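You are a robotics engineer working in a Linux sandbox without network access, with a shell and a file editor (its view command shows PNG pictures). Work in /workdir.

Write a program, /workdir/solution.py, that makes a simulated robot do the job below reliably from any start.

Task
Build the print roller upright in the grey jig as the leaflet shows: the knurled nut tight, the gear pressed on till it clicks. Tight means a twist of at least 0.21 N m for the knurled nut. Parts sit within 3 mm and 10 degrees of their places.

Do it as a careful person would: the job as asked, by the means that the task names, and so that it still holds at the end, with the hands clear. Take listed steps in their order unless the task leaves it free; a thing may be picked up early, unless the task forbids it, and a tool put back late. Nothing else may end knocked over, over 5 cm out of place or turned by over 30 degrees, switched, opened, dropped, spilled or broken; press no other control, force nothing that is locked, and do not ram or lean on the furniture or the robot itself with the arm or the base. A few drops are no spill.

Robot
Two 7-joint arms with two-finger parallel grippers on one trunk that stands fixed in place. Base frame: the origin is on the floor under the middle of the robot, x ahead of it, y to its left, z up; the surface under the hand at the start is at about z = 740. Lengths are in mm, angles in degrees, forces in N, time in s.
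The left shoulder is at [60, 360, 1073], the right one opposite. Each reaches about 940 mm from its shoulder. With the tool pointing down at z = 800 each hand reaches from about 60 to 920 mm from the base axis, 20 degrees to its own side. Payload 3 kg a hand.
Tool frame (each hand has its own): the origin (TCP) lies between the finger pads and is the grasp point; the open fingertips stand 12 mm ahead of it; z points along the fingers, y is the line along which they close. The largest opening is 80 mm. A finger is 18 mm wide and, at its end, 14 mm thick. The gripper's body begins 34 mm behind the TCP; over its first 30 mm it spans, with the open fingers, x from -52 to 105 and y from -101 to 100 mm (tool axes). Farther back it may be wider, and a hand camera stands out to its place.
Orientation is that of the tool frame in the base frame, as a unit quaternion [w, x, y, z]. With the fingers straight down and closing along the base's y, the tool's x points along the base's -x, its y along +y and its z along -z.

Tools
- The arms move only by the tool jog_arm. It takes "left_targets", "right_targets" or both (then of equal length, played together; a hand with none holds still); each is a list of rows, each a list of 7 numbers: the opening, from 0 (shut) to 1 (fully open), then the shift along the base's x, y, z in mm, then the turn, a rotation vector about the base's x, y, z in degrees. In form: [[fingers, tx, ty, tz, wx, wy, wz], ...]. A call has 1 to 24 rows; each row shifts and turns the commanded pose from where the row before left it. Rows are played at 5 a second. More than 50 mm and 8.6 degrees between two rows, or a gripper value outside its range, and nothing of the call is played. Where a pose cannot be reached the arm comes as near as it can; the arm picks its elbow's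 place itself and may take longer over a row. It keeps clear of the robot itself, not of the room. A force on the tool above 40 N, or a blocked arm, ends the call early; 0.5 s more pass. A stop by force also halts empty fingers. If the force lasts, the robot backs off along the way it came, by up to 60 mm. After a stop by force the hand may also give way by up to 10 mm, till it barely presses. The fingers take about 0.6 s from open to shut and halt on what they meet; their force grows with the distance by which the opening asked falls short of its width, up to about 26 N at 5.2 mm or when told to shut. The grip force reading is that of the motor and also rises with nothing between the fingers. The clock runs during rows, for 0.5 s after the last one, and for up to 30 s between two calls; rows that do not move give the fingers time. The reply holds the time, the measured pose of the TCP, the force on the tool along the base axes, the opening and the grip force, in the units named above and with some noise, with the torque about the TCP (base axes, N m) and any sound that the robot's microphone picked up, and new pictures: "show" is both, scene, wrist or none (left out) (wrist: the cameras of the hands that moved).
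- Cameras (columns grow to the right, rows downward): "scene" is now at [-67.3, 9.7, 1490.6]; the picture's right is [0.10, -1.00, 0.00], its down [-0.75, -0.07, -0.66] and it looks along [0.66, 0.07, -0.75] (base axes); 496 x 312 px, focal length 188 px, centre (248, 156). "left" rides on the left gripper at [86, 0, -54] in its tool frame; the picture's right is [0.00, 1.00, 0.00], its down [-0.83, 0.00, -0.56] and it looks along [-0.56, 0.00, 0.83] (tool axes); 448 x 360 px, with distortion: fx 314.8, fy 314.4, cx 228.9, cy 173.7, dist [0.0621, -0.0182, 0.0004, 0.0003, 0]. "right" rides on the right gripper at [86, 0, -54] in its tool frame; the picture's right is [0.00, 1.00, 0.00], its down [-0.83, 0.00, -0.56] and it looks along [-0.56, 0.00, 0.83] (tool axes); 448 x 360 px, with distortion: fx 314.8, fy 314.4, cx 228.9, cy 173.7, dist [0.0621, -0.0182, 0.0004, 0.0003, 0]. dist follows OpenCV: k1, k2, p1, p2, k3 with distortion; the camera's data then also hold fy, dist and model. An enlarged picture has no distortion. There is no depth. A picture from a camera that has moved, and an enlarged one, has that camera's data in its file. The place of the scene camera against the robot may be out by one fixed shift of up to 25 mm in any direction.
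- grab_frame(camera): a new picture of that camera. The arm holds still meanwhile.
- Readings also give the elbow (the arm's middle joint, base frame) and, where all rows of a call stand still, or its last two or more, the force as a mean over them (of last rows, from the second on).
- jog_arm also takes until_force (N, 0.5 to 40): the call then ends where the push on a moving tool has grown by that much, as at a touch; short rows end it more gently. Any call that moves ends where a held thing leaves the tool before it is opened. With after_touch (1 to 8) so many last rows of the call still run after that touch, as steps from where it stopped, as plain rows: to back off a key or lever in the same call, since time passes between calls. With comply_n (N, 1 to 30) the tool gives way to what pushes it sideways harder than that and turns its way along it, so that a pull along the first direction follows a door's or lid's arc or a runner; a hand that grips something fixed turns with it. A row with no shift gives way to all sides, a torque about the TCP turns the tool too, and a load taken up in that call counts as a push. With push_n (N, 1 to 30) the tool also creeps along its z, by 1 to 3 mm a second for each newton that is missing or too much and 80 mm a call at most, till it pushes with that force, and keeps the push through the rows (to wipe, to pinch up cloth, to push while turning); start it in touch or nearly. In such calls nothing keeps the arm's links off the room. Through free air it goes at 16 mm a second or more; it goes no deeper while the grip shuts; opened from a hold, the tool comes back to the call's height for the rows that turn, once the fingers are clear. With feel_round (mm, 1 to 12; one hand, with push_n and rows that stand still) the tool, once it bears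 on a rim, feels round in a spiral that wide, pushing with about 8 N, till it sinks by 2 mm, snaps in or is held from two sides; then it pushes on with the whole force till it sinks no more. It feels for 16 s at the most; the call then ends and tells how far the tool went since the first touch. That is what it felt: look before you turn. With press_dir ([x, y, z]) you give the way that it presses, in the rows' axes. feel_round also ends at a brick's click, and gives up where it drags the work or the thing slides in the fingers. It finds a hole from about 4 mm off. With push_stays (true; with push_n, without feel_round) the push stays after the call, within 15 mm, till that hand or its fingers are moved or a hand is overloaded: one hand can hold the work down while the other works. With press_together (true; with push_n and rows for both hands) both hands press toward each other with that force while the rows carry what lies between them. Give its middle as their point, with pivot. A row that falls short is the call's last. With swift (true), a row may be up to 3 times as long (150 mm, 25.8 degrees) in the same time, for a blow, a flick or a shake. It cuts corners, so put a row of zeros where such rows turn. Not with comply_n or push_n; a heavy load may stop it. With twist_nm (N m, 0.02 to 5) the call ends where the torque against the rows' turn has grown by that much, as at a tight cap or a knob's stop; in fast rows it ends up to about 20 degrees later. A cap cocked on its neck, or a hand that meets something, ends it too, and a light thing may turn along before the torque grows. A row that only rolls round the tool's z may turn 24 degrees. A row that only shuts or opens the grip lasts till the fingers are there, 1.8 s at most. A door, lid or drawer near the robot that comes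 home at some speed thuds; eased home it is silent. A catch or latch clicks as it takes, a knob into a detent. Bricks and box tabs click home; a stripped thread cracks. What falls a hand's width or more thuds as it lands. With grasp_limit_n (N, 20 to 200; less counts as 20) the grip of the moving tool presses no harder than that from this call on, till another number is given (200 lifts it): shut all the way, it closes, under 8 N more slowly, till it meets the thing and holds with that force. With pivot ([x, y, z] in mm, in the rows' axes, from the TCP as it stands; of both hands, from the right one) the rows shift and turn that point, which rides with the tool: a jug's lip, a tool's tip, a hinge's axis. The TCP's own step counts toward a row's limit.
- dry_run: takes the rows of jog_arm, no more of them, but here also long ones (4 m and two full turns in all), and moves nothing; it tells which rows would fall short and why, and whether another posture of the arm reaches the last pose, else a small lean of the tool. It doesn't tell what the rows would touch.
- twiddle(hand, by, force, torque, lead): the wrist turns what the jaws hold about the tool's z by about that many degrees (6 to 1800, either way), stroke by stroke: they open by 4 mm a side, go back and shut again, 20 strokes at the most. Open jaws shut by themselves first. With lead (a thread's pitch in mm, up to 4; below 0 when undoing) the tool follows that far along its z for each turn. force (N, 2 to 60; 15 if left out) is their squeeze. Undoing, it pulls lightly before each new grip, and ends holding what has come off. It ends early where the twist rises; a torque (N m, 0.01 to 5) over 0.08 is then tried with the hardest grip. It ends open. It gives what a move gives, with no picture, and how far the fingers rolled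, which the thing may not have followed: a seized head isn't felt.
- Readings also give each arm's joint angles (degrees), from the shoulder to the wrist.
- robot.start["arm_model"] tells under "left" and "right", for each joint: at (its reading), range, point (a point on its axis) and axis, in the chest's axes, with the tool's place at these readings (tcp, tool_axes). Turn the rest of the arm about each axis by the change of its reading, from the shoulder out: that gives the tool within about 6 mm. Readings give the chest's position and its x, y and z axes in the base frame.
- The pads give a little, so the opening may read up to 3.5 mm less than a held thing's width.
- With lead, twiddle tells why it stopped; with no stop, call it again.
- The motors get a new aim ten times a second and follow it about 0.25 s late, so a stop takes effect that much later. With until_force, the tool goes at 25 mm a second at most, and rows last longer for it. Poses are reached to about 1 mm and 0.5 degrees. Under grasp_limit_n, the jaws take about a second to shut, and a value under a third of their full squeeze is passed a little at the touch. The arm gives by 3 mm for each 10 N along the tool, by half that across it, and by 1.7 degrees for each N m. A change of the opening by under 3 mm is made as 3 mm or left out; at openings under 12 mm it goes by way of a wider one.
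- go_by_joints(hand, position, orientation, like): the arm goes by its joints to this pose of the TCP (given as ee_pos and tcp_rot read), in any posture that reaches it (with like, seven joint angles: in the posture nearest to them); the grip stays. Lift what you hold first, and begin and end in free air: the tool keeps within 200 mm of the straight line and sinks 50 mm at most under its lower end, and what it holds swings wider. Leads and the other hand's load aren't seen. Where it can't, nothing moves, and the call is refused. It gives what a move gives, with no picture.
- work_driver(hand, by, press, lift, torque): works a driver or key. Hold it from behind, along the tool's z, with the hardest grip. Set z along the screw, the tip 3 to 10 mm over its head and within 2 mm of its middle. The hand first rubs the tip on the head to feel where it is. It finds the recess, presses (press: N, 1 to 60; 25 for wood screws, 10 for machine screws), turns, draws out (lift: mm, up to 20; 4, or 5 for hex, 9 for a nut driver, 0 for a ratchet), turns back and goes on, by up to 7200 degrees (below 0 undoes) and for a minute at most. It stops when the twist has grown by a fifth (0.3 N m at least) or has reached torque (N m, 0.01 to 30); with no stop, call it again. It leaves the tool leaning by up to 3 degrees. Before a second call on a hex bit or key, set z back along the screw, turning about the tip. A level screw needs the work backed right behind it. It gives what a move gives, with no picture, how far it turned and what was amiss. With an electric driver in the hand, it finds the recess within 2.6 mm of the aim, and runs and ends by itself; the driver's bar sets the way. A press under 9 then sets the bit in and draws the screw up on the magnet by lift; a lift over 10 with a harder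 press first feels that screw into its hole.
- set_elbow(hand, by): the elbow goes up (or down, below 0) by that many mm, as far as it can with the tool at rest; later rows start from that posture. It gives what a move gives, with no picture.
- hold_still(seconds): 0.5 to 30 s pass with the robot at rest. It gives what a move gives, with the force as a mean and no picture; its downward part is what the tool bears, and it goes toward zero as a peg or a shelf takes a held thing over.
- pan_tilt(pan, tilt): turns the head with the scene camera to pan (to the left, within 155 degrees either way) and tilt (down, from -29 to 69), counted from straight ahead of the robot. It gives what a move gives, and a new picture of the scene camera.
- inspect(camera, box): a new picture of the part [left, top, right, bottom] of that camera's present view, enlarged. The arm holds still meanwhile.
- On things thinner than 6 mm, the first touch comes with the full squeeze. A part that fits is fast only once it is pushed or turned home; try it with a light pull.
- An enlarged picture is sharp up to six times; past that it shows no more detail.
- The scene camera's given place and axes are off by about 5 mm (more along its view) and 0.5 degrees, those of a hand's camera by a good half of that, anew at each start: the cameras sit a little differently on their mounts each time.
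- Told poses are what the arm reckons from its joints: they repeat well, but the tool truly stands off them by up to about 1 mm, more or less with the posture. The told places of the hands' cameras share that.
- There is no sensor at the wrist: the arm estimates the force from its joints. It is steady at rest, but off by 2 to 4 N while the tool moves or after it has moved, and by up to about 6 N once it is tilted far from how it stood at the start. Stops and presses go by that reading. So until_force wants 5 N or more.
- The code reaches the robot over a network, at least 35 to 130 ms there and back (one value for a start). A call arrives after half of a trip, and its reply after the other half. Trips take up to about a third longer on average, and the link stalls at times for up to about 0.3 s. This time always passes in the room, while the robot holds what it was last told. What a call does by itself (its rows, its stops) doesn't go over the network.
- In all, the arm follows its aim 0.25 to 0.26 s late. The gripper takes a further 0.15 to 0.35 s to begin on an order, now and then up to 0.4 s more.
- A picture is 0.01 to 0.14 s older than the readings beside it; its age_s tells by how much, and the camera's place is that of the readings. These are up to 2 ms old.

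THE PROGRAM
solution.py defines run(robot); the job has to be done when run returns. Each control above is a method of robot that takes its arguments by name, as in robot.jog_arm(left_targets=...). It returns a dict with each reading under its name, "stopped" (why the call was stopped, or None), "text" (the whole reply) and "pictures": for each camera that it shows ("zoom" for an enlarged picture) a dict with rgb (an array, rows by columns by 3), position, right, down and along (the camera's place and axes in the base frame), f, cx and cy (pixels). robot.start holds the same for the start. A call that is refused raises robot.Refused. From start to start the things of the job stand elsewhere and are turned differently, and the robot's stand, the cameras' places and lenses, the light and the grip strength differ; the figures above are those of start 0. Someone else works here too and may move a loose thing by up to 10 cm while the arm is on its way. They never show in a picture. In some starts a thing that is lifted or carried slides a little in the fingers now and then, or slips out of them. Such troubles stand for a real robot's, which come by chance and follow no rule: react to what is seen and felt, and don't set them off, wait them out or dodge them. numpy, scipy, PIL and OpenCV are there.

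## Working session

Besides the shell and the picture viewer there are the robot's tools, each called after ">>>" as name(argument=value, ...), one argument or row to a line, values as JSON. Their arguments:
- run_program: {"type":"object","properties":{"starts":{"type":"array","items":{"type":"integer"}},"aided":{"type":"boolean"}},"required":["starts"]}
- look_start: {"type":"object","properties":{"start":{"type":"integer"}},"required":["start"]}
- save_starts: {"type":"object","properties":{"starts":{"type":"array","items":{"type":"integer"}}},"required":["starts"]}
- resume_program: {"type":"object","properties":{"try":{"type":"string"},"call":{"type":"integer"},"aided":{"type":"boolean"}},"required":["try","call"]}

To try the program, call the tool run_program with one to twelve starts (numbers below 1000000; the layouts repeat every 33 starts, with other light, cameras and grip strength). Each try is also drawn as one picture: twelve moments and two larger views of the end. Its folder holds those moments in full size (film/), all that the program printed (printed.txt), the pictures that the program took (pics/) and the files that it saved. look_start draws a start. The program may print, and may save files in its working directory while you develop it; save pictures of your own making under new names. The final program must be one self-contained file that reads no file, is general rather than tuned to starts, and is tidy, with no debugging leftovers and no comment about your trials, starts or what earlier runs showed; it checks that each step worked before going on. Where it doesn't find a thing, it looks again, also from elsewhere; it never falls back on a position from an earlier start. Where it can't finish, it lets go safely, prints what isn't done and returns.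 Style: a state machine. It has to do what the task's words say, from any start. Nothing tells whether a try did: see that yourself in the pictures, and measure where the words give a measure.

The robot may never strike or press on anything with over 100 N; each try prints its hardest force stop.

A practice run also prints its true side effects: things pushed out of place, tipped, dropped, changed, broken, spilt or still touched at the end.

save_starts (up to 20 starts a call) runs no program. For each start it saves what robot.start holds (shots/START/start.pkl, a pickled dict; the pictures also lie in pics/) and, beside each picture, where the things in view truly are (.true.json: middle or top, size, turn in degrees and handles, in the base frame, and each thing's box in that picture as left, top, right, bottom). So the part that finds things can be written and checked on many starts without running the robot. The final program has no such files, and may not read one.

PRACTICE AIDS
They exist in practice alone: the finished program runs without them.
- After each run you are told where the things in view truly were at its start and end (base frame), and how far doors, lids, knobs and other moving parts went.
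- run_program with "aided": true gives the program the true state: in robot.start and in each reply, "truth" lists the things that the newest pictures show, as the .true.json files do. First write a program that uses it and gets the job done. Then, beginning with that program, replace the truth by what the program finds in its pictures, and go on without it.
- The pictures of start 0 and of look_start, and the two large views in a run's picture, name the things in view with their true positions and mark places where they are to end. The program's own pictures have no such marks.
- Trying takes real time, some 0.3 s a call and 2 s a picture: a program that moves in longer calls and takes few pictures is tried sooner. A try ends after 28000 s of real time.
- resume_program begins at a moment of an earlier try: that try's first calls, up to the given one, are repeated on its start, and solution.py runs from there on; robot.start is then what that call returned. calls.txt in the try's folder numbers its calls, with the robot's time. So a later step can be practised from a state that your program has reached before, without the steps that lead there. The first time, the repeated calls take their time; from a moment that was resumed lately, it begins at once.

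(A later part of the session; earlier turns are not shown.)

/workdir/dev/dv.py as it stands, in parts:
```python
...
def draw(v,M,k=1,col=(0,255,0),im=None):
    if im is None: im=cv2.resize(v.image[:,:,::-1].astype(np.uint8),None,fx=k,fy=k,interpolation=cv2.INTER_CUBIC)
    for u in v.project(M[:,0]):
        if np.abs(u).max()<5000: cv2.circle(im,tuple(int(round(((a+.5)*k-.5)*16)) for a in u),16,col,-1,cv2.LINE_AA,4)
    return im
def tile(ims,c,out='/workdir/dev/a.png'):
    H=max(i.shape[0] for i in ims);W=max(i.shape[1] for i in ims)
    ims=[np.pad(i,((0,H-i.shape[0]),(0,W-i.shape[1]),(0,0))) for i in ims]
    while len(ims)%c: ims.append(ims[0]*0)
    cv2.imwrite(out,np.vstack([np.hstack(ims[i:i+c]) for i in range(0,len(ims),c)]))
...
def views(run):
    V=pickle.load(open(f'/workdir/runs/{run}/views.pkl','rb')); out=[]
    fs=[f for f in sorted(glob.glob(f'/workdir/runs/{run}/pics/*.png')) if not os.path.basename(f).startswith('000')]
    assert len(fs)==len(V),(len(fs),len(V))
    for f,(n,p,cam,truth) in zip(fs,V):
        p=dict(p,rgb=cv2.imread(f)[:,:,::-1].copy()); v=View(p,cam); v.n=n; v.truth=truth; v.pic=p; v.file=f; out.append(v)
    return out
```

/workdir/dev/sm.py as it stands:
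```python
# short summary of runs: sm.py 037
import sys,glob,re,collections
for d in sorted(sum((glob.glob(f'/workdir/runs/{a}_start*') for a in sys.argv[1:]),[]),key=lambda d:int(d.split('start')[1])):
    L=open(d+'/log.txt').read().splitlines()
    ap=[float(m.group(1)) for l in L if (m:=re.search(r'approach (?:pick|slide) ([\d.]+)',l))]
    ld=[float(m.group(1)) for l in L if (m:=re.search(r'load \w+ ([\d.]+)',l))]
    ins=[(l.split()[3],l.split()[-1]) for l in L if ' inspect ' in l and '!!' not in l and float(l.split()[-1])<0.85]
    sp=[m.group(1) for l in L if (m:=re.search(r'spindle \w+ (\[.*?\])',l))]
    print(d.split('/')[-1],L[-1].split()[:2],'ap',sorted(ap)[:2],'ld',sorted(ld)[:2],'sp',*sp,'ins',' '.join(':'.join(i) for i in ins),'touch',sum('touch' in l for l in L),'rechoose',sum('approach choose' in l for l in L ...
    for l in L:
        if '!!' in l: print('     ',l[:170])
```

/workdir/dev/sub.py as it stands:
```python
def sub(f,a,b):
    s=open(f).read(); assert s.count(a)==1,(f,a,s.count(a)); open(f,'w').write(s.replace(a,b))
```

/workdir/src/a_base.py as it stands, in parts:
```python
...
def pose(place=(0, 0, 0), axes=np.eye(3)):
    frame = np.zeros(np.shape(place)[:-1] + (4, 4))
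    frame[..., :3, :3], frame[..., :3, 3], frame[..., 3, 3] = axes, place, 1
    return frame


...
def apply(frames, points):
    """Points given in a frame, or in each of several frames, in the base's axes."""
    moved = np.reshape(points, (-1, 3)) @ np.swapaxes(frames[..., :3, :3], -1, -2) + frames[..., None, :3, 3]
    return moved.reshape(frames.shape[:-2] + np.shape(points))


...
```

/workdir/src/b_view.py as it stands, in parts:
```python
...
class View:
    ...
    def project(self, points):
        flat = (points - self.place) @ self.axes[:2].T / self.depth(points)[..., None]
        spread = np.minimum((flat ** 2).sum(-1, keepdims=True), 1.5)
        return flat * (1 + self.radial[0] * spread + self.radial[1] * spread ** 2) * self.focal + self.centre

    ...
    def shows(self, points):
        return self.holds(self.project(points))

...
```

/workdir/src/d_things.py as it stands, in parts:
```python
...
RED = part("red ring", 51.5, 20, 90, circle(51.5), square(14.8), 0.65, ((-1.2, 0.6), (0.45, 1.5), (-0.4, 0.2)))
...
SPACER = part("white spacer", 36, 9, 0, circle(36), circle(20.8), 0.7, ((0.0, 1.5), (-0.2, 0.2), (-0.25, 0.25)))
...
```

```bash
cd /workdir; python dev/sm.py 037; grep -n "choose 6" runs/037_start13/log.txt | head -1; sed -n '/choose 6/,$p' runs/037_start13/log.txt | cut -c1-250 | head -40; grep -B5 -A7 "slipped" runs/037_start0/log.txt | cut -c1-250
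```

```text
037_start0 ['433', '1009s'] ap [0.78, 0.86] ld [0.74, 0.79] sp [0.93, 0.85] ins 1:0.75 10:0.67 11:0.58 touch 11 rechoose 0 tw 7 6 heard ['thud', 'snap']
      179 378s !! refused go_by_joints it found no way there; nothing moved {'position': array([765.4, 137.8, 965.6]), 'like': array([ 5. , 38.2,  6.3, 83.9, 42.8, 58.8, 76.2])
      218 452s !! refused go_by_joints it found no way there; nothing moved {'position': array([765.3, 137.2, 965.7]), 'like': array([ 5.1, 38.1,  6.3, 84.1, 42.6, 58.4, 76.6])
      399 942s !! travel the gear slipped out of the fingers
037_start6 ['401', '955s'] ap [0.9, 0.91] ld [0.78, 0.79] sp [0.88, 0.88] ins 1:0.79 10:0.56 11:0.67 touch 4 rechoose 0 tw 7 6 heard ['snap']
      280 580s !! grip the fingers closed to 0 mm, not on the bearer disc
037_start13 ['284', '574s'] ap [0.95, 0.97] ld [0.87, 0.87] sp [0.99, 0.79] ins 1:0.77 touch 2 rechoose 0 tw 0 0 heard ['thud']
      102 242s !! grip the fingers closed to 0 mm, not on the bearer disc
      236 496s !! travel the red ring slipped out of the fingers
037_start23 ['480', '1008s'] ap [0.89, 0.94] ld [0.55, 0.58] sp [0.95, 0.83] ins 1:0.75 10:0.65 11:0.54 touch 21 rechoose 0 tw 7 6 heard ['snap']
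037_start24 ['375', '876s'] ap [0.86, 0.91] ld [0.82, 0.84] sp [0.94, 0.84] ins 1:0.77 10:0.58 11:0.54 touch 1 rechoose 0 tw 7 6 heard ['snap']
037_start25 ['388', '897s'] ap [0.93, 0.94] ld [0.82, 0.82] sp [0.9, 0.74] ins 1:0.71 10:0.65 11:0.58 touch 2 rechoose 0 tw 7 6 heard ['snap']
037_start29 ['388', '920s'] ap [0.7, 0.89] ld [0.67, 0.81] sp [0.8, 0.76] ins 1:0.77 10:0.58 11:0.65 touch 3 rechoose 0 tw 7 6 heard ['snap']
      356 861s !! approach the gear isn't where it was
037_start31 ['393', '960s'] ap [0.88, 0.89] ld [0.85, 0.87] sp [0.99, 0.83] ins 1:0.79 10:0.67 11:0.75 touch 2 rechoose 0 tw 7 6 heard ['snap']
      37 95s !! grip the fingers closed to 0 mm, not on the knurled nut
      207 434s !! refused go_by_joints it found no way there; nothing moved {'position': array([ 765.2,  138.8, 1046.9]), 'like': array([ 5.9, 32.8,  4.4, 81.2, 41.3, 65. , 82.
108:210 440s choose 6 approach ('red ring', 'right', 'set aside', -10.6, '[852.4 -73.7 756.3] az0.0 up[ 26.9  -0.  -50.6]') 6 0.8
210 440s choose 6 approach ('red ring', 'right', 'set aside', -10.6, '[852.4 -73.7 756.3] az0.0 up[ 26.9  -0.  -50.6]') 6 0.8
211 446s     travel left 2 [ 400.1  280.1 1099.9] [ 11 -37   1 149   0  68 -77] [0 0 0 0 0 0 0] 0.1
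212 450s     travel right 2 [852.2 -72.7 826.2] [  21   63   -1   64  -18   27 -144] [ 0  0  0  0 -1  0  1] 0.1
216 454s   approach pick 1.0 [852.7 -73.2 760. ] az-11.5 up[ 0.   0.  57.3] true [852.0, -73.0, 750.0] yaw -11.0 tilt 0
217 458s     feel 0.4 [853.  -73.5 756.2]
218 459s     grip 51.1 [ 1.6 -0.3 -3.7]
220 464s     travel right 2 [649.8 -79.9 826.2] [ 24  34   0 112 -58  22 -84] [0 0 0 0 0 0 0] 0.1
222 465s   load True 0.9 [ 2.3 -0.1 -4.4] [649.6 -79.7 830.8] az-29.9 up[ 0.4  0.  57.3] true [648.0, -79.0, 820.0] yaw -30.0 tilt 0
223 470s     feel 1.4 [649.2 -79.6 756.4]
224 471s     jog_arm {} {'stopped': 'stopped in row 1 (right hand): the force on the tool passed its limit at 40 N (the readings are from after the stop)'} [400.2, 280.1, 1099.8] [-1.2, -0.2, 0.8] [0.1, -0.14, 0.11]
226 475s choose 6 approach ('red ring', 'left', 'mount', -0.5, '[650.4 -77.4 756.5] az-120.0 up[-18.4 -31.9 -43.9]') 6 0.8
227 478s     travel right 2 [ 399.4 -430.4 1100.8] [ -9 -38  -2 149  -1  68 -10] [0 0 0 0 0 0 0] 0.1
228 483s     travel left 2 [650.4 -77.5 826.5] [22 54  8 75 39 59 64] [0 0 0 0 0 0 0] 0.1
232 487s   approach pick 1.0 [648.2 -79.1 760. ] az-29.8 up[ 0.   0.  57.3] true [648.0, -79.0, 750.0] yaw -30.0 tilt 0
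233 490s     feel 1.1 [649.6 -77.2 757.5]
234 492s     grip 50.8 [ 3.8  0.1 -0.7]
236 496s     go_by_joints {'hand': 'left', 'position': [765.2603852033726, 17.97585615856201, 966.9999679735814], 'orientation': [np.float64(-0.24225335869805623), np.float64(-0.6636121470168073), np.float64(0.6652297342815559), np.float64(-0.2416642
236 496s !! travel the red ring slipped out of the fingers
237 498s choose 6 seek ('red ring', 'left', 'mount', -0.5, '[649.2 -77.4 756.5] az-119.8 up[-18.3 -32.  -43.9]') 5 0.0
238 499s     travel left 2 [ 748.5   40.  1069.5] [18 33  0 76 36 63 93] [0 0 0 0 0 0 0] 0.1
242 510s     travel left 3 [ 811.4   27.2 1071.2] [ -10   46   46   75  -26   38 -191] [0 0 0 0 0 0 0] 0.3
245 514s     travel left 2 [ 591.3   27.9 1070.1] [ -48   16   80  128  -18   17 -182] [-1  1  1  0 -3  0  2] 0.1
248 519s     travel left 2 [ 702.  -122.  1070.2] [  19   33   21   85  -10   29 -183] [0 0 0 0 0 0 0] 0.1
251 523s     travel left 2 [ 640.4  160.2 1070.6] [  11    0    7  128  -30   20 -136] [ 1  0 -1  0  0  0  0] 0.1
254 528s     travel left 2 [ 860.2  150.1 1070.4] [  13   37    2   76  -17   34 -152] [-1  0  1  0 -1  0  0] 0.1
257 532s     travel left 2 [ 469.9 -150.6 1070.8] [ 34  11  22 110 -45  48 -95] [0 0 0 0 0 0 0] 0.1
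260 538s     travel left 2 [ 800.5  299.6 1070.4] [   1   20    3  102   -9   22 -168] [-1  0  2  0 -1  0  0] 0.1
263 548s     travel left 2 [ 592.2  347.8 1070.4] [ -9 -10   6 137  45  37  99] [0 0 0 0 0 0 0] 0.2
266 551s     travel left 2 [ 399.1   39.1 1069.7] [ 20 -22  16 147  50  44  92] [0 0 0 0 0 0 0] 0.1
269 555s     travel left 2 [ 357.8 -101.8 1070.3] [ 10   0  37 121  38  62  72] [ 4  0 -4  0  0  0  0] 0.1
272 559s     travel left 2 [ 357.9  187.7 1070.5] [  9 -26   4 145  30  81  47] [0 0 0 0 0 0 0] 0.1
275 563s     travel left 2 [ 439.4  320.5 1069.7] [  3  -6   1 124   2  96   3] [ 1  0 -2  0  0  0  0] 0.1
278 566s     travel left 2 [ 538.1  402.  1070. ] [  3   3   0 113 -21  89 -35] [0 0 0 0 0 0 0] 0.1
281 570s     travel left 2 [ 357.9  392.4 1069.3] [  2 -27   4 145 -18  89 -34] [0 0 0 0 0 0 0] 0.1
284 574s     travel left 2 [ 400.3  280.1 1100. ] [ 11 -37   1 149   0  67 -77] [0 0 0 0 0 0 0] 0.1
391 927s     travel left 3 [531.   51.2 824.3] [ 58  28 -23 123  21  31  97] [0 0 0 0 0 0 0] 0.1
395 931s   approach pick 0.86 [531.8  50.9 751. ] az-1.7 up[ 0.   0.  57.3] true [532.0, 51.0, 745.0] yaw -4.0 tilt 0
396 934s     feel 0.7 [531.5  50.6 754. ]
397 936s     grip 42.9 [-0.4 -0.2  3.1]
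399 942s     go_by_joints {'hand': 'left', 'position': [698.5463398552491, 36.85559956482092, 964.0992477017569], 'orientation': [np.float64(-0.0009144228609019458), np.float64(0.6489203313671665), np.float64(0.7608553771141467), np.float64(0.0008139
399 942s !! travel the gear slipped out of the fingers
400 944s choose 11 seek ('gear', 'left', 'mount', -0.2, '[531.8  50.9 754.5] az-100.7 up[ -0.    0.  -57.3]') 0 0.0
401 946s     travel left 2 [ 650.    -1.5 1070.5] [ 34  24   5  89 -39  68 -79] [0 0 0 0 0 0 0] 0.1
403 947s choose 11 approach ('gear', 'left', 'mount', -0.2, '[663.7  33.7 754.5] az-101.3 up[ -0.    0.  -57.3]') 1 1.2
404 954s     travel left 2 [663.6  33.7 824.4] [ 42  43 -15  93  15  44  98] [0 0 0 0 0 0 0] 0.2
408 959s   approach pick 0.78 [662.5  32.8 751. ] az-3.8 up[ 0.   0.  57.3] true [663.0, 33.0, 745.0] yaw -42.0 tilt 0
409 962s     feel 1.2 [663.5  32.2 754.8]
410 964s     grip 43.2 [0.2 0.3 3. ]
```

View /workdir/runs/037_start13/film.png

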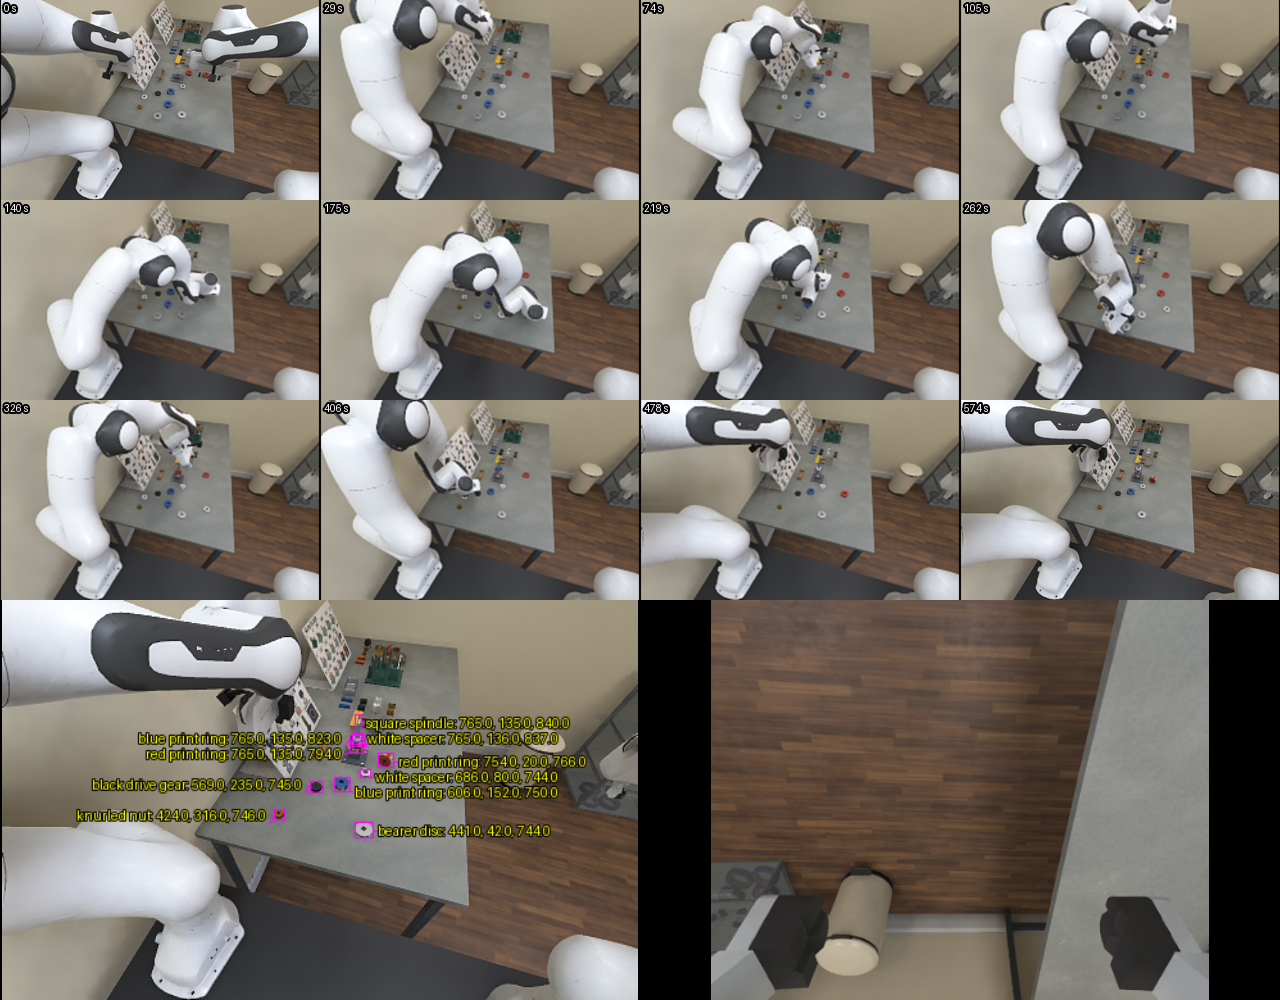

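```bash
cd /workdir/dev && cat > t5.py <<'EOF'
from dv import *
V=[v for v in views('037_start13') if v.n>236]
P=np.array([754,20,766.]); ims=[]
for v in V:
    if v.shows(P):
        u=v.project(P).astype(int); im=np.pad(v.pic['rgb'],((50,50),(50,50),(0,0)))[u[1]:u[1]+100,u[0]:u[0]+100,::-1]
        ims.append(cv2.resize(im,None,fx=3,fy=3,interpolation=cv2.INTER_CUBIC))
print([t for t in V[0].truth if 'red' in t['name']])
tile(ims[:8],4)
print(cv2.imread('leaf0.png').shape)
EOF
OMP_NUM_THREADS=1 python t5.py
```

```text
Traceback (most recent call last):
  File "/workdir/dev/t5.py", line 2, in <module>
    V=[v for v in views('037_start13') if v.n>236]
                  ~~~~~^^^^^^^^^^^^^^^
  File "/workdir/dev/dv.py", line 25, in views
    assert len(fs)==len(V),(len(fs),len(V))
           ^^^^^^^^^^^^^^^
AssertionError: (52, 59)
```

View /workdir/dev/a.png

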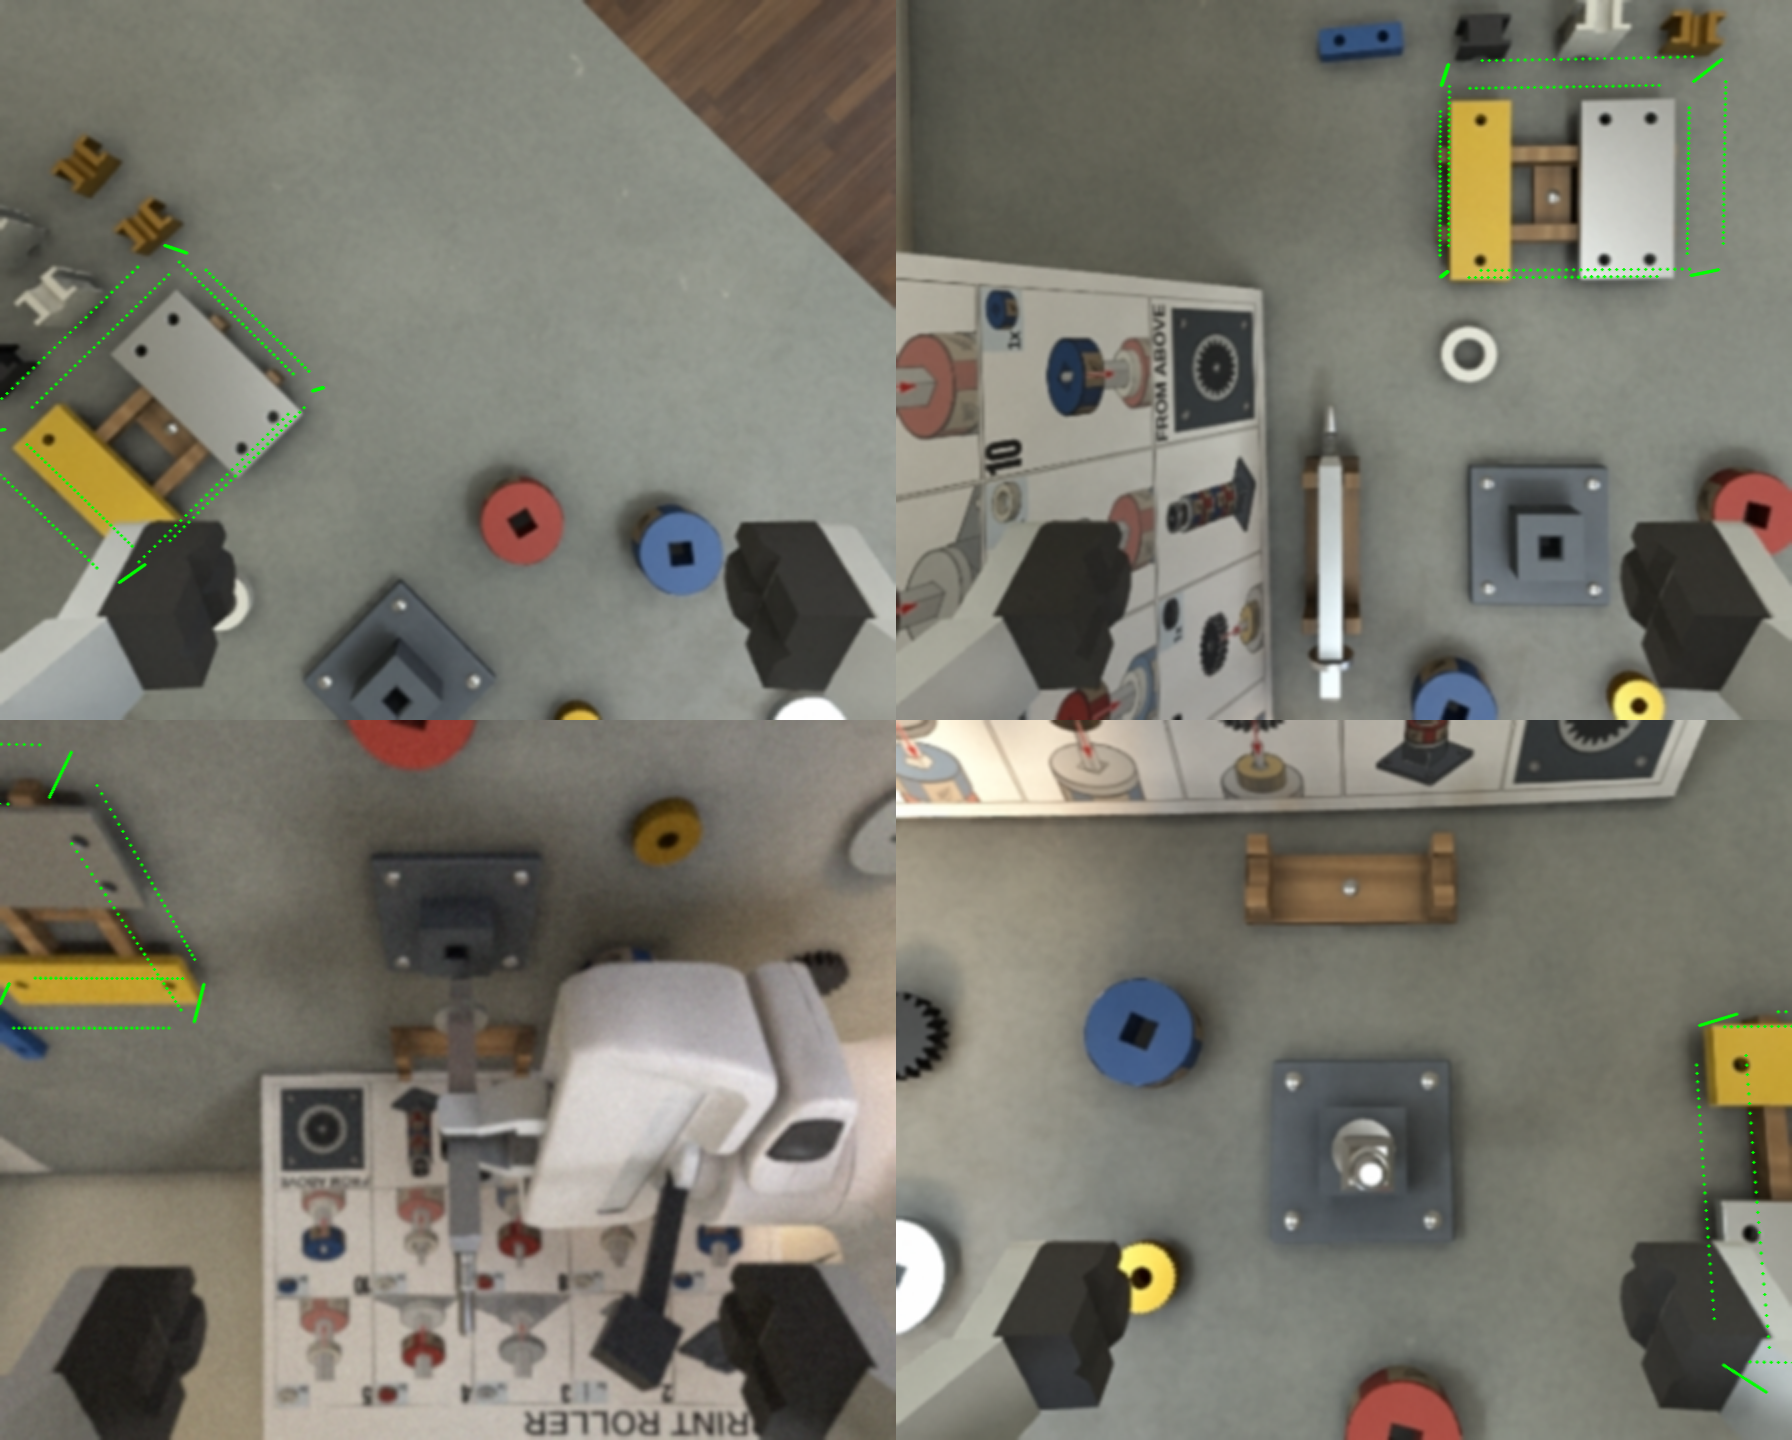

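View /workdir/dev/leaf0.png

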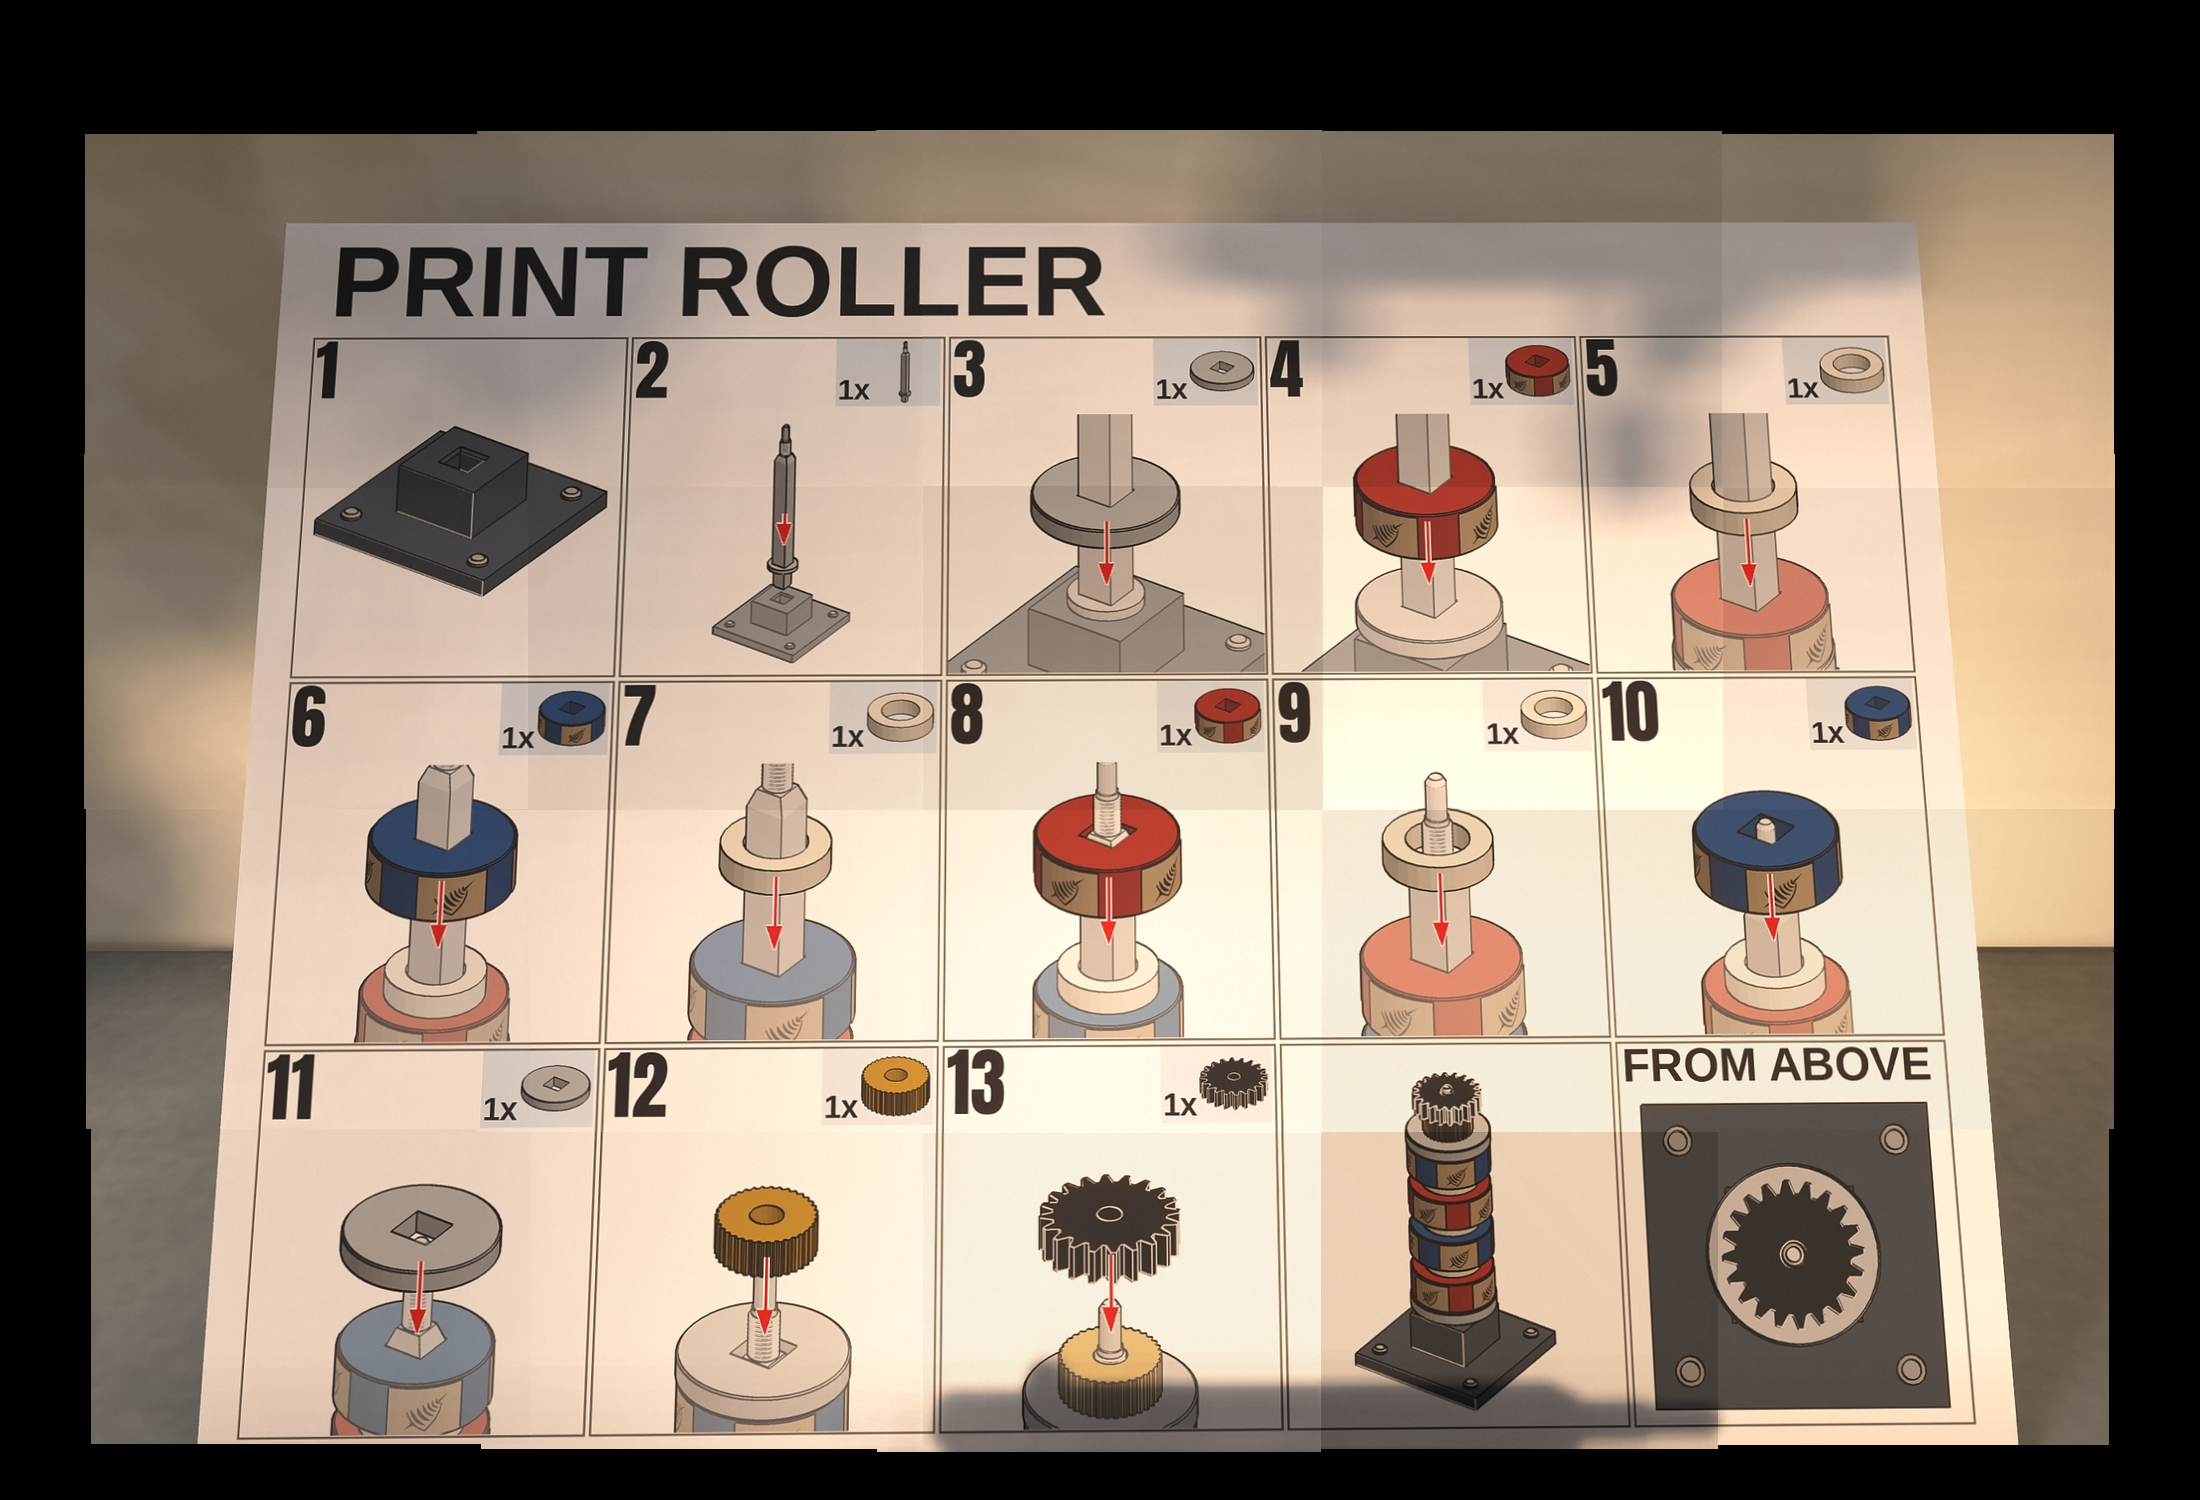

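```bash
cd /workdir/dev && python - <<'EOF'
from sub import sub
sub('dv.py',"    assert len(fs)==len(V),(len(fs),len(V))\n","    if len(V)>len(fs): V=[v for v,w in zip(V,V[1:]+[None]) if not (w and w[1].get('dist') is None and v[1].get('dist') is not None)]\n    assert len(fs)==len(V),(len(fs),len(V))\n")
EOF
OMP_NUM_THREADS=1 python t5.py; cat ../shots/*/pics/*.true.json | grep -o '"tilt": [0-9.]*' | sort | uniq -c; cat ../runs/03[67]*/log.txt | grep -v spindle | grep -o "tilt [0-9]*" | sort | uniq -c
```

```text
[{'name': 'red print ring', 'centre': [754.0, 20.0, 766.0], 'size': [51.0, 51.0, 20.0], 'yaw': -107.0, 'tilt': 90, 'foot_top_z': [732.0, 800.0]}, {'name': 'red print ring', 'centre': [765.0, 135.0, 794.0], 'size': [51.0, 51.0, 20.0], 'yaw': -89.0, 'tilt': 0, 'foot_top_z': [784.0, 804.0]}]
(1500, 2200, 3)
   1176 "tilt": 0
     99 "tilt": 90
    339 tilt 0
     13 tilt 1
      1 tilt 10
      4 tilt 11
      3 tilt 12
      3 tilt 13
      1 tilt 14
      1 tilt 15
      1 tilt 86
     11 tilt 90
```

View /workdir/dev/a.png

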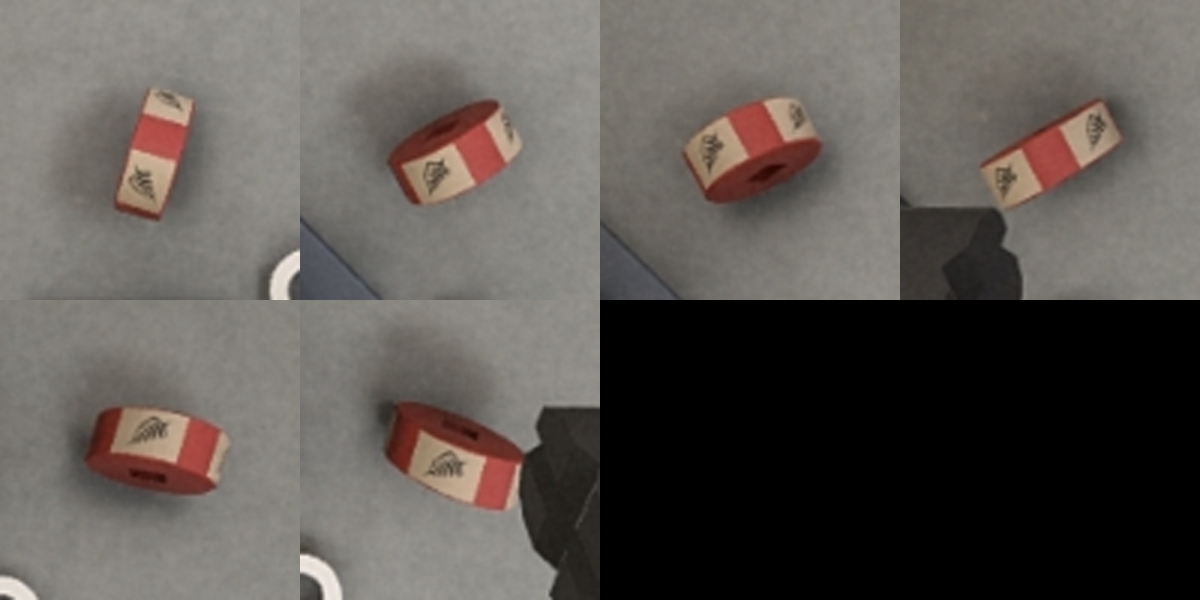

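```bash
cd /workdir && for s in 23 0; do grep "load\|touch\|inspect\|  grip\|spindle T" runs/037_start$s/log.txt | sed -e "s/jog_arm.*touch'}/T/; s/ up\[ 0.   0.  57.3\]//" | cut -c1-190 | awk '/ T /{printf "   T%s%s%s",$4,$5,$6; next}{printf "\n%s",$0}' | grep -v inspect | grep -B1 " T\[\|tilt 1[0-9]"; done
```

```text
154 308s     grip 34.8 [-3.4 -0.3  6.5]
159 317s   load True 0.67 [-5.2 -0.   9.4] [716.1 184.2 955.6] az90.1 up[  0.1 -17.1  54.7] true [716.0, 184.0, 954.0] yaw 35.0 tilt 0   T[715.9,186.0,899.6]   T[715.9,185.9,898.3]
167 328s   load True 0.66 [-5.7 -0.   9.9] [715.3 183.9 958.7] az89.9 up[ 0.8 -4.3 57.1] true [715.0, 184.0, 958.0] yaw 36.0 tilt 13   T[715.2,186.4,899.1]   T[715.9,186.3,898.2]
175 339s   load True 0.58 [-5.6  0.2  9.8] [715.3 183.6 959.1] az90.0 up[-0.5 -6.3 56.9] true [715.0, 184.0, 959.0] yaw 37.0 tilt 13   T[716.1,189.9,898.8]   T[716.0,189.8,897.9]
183 351s   load True 0.65 [-11.1  -0.1  14.3] [714.8 179.6 953.2] az89.8 up[ 0.3  4.2 57.1] true [715.0, 184.0, 958.0] yaw 38.0 tilt 15   T[716.3,187.7,896.5]   T[715.8,187.7,896.4]
191 363s   load True 0.59 [-11.4  -0.   14.5] [715.6 183.2 958.8] az90.0 up[-0.   0.3 57.3] true [715.0, 188.0, 964.0] yaw 37.0 tilt 11   T[718.0,189.9,896.6]   T[717.9,190.0,896.6]
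199 375s   load True 0.64 [-11.2  -0.1  14.4] [715.8 183.5 959.3] az89.9 up[-0.2 -0.3 57.3] true [716.0, 188.0, 965.0] yaw 37.0 tilt 11   T[714.3,190.5,896.5]   T[713.8,190.3,896.5]
207 386s   load True 0.65 [-10.8  -0.   14.1] [716.1 184.5 959.2] az90.0 up[ 0.  -0.6 57.3] true [716.0, 188.0, 964.0] yaw 37.0 tilt 11   T[715.2,189.8,896.7]   T[714.8,190.0,896.7]
215 398s   load False 0.55 [-10.8  -0.   14.1] [715.7 183.6 958.9] az89.9 true [716.0, 188.0, 964.0] yaw 38.0 tilt 12
219 403s   load True 0.71 [-11.6  -0.1  14.7] [600.6 242.6 817.8] az104.8 up[-0.4  1.  57.3] true [599.0, 247.0, 823.0] yaw -38.0 tilt 11
--
272 495s     grip 34.3 [-3.2  0.3  6.3]
278 504s   load True 0.62 [-4.5 -0.1  9.1] [714.8 184.5 956.1] az89.9 up[  0.2 -15.2  55.3] true [715.0, 184.0, 954.0] yaw 11.0 tilt 0   T[716.4,184.6,894.6]   T[716.0,184.5,894.5]
285 515s   load True 0.65 [-8.5 -0.  12.2] [715.5 181.3 954.6] az90.0 up[-0.5  1.6 57.3] true [715.0, 183.0, 958.0] yaw 11.0 tilt 12   T[716.2,185.4,893.7]   T[715.8,185.7,893.7]
292 526s   load True 0.62 [-7.4  0.1 12.4] [715.7 185.  959.6] az90.2 up[ 1.3  8.5 56.7] true [715.0, 186.0, 962.0] yaw 12.0 tilt 10
--
376 663s     grip 31.2 [-0.5 -0.5  3.1]
380 668s   load True 0.95 [ 0.4 -0.   2.6] [425.1 219.6 823. ] az134.7 up[-0.  -0.5 57.3] true [425.0, 220.0, 816.0] yaw -21.0 tilt 0   T[425.7,219.1,755.1]
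391 694s     grip 31.2 [-0.3 -0.3  3.3]
396 702s   load True 0.97 [-0.6 -0.   3.7] [715.3 183.4 961.5] az90.1 up[-0.4  0.  57.3] true [715.0, 184.0, 955.0] yaw 39.0 tilt 0   T[716.0,184.7,923.6]
37 95s     grip 51.0 [ 3.1 -0.2 -4.4]
41 101s   load True 0.79 [ 3.1 -0.1 -4.3] [ 449.6 -105.2  830.3] az0.2 up[-0.1  0.4 57.3] true [449.0, -106.0, 820.0] yaw 0.0 tilt 0   T[847.8,276.7,763.7]   T[847.8,276.9,763.2]
--
149 323s     grip 50.8 [ 2.7  0.2 -0.9]
154 330s   load True 0.74 [ 3.9 -0.1 -0.8] [765.3 134.7 970.8] az-90.8 up[ 4.7 11.5 55.9] true [765.0, 135.0, 961.0] yaw 0.0 tilt 0   T[766.0,137.8,911.9]   T[766.0,137.6,911.7]
161 340s   load True 0.85 [ 4.8 -0.  -2.2] [764.8 135.3 971.9] az-88.0 up[-3.9 -8.  56.6] true [766.0, 139.0, 961.0] yaw 2.0 tilt 12
--
216 448s     grip 50.8 [ 4.3  0.2 -2. ]
222 460s   load True 0.82 [ 4.9  0.  -1.6] [766.  134.  969.8] az-90.3 up[-1.  13.7 55.6] true [766.0, 135.0, 960.0] yaw 0.0 tilt 0   T[764.8,139.5,947.8]   T[764.7,139.3,947.7]
229 467s   load True 0.91 [ 4.2  0.  -1.9] [765.7 135.7 969.9] az-90.0 up[ -0.3 -13.6  55.7] true [765.0, 138.0, 960.0] yaw 0.0 tilt 14
--
283 575s     grip 50.8 [ 4.6  0.  -1.1]
288 581s   load True 0.83 [ 2.5 -0.   2.4] [765.  134.6 966.2] az-90.5 up[ 0.2 12.1 56. ] true [765.0, 136.0, 956.0] yaw 0.0 tilt 1   T[765.9,137.1,915.4]   T[765.6,137.6,915.4]
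295 591s   load True 0.9 [3.1 0.  1. ] [765.  135.2 971.8] az-89.8 up[-0.3 -9.9 56.4] true [765.0, 138.0, 961.0] yaw 0.0 tilt 13
--
330 647s     grip 30.8 [-0.3 -0.2  3.2]
335 656s   load True 0.99 [-1.8 -0.   4.6] [765.5 133.3 960.5] az89.8 up[-0.3  0.5 57.3] true [765.0, 134.0, 956.0] yaw 41.0 tilt 0   T[765.7,137.4,930.2]   T[764.9,137.6,929.6]
```

```bash
cd /workdir/dev && cat > t5.py <<'EOF'
from dv import *
ims=[]
for run,ns,k in (('037_start23',(159,278),SPACER),('037_start0',(154,222),RED)):
  for v in views(run):
    if v.n in ns:
        t=max((t for t in v.truth if t['name']!='leaflet'),key=lambda t:t['centre'][2]); P=np.array(t['centre'])+[0,0,k.height/2]
        u=v.project(P).astype(int); im=draw(v,apply(pose(P),k.outline),3)
        ims.append(np.pad(im,((330,330),(330,330),(0,0)))[u[1]*3:u[1]*3+660,u[0]*3:u[0]*3+660])
tile(ims,2)
EOF
OMP_NUM_THREADS=1 python t5.py
```

```text
(no output)
```

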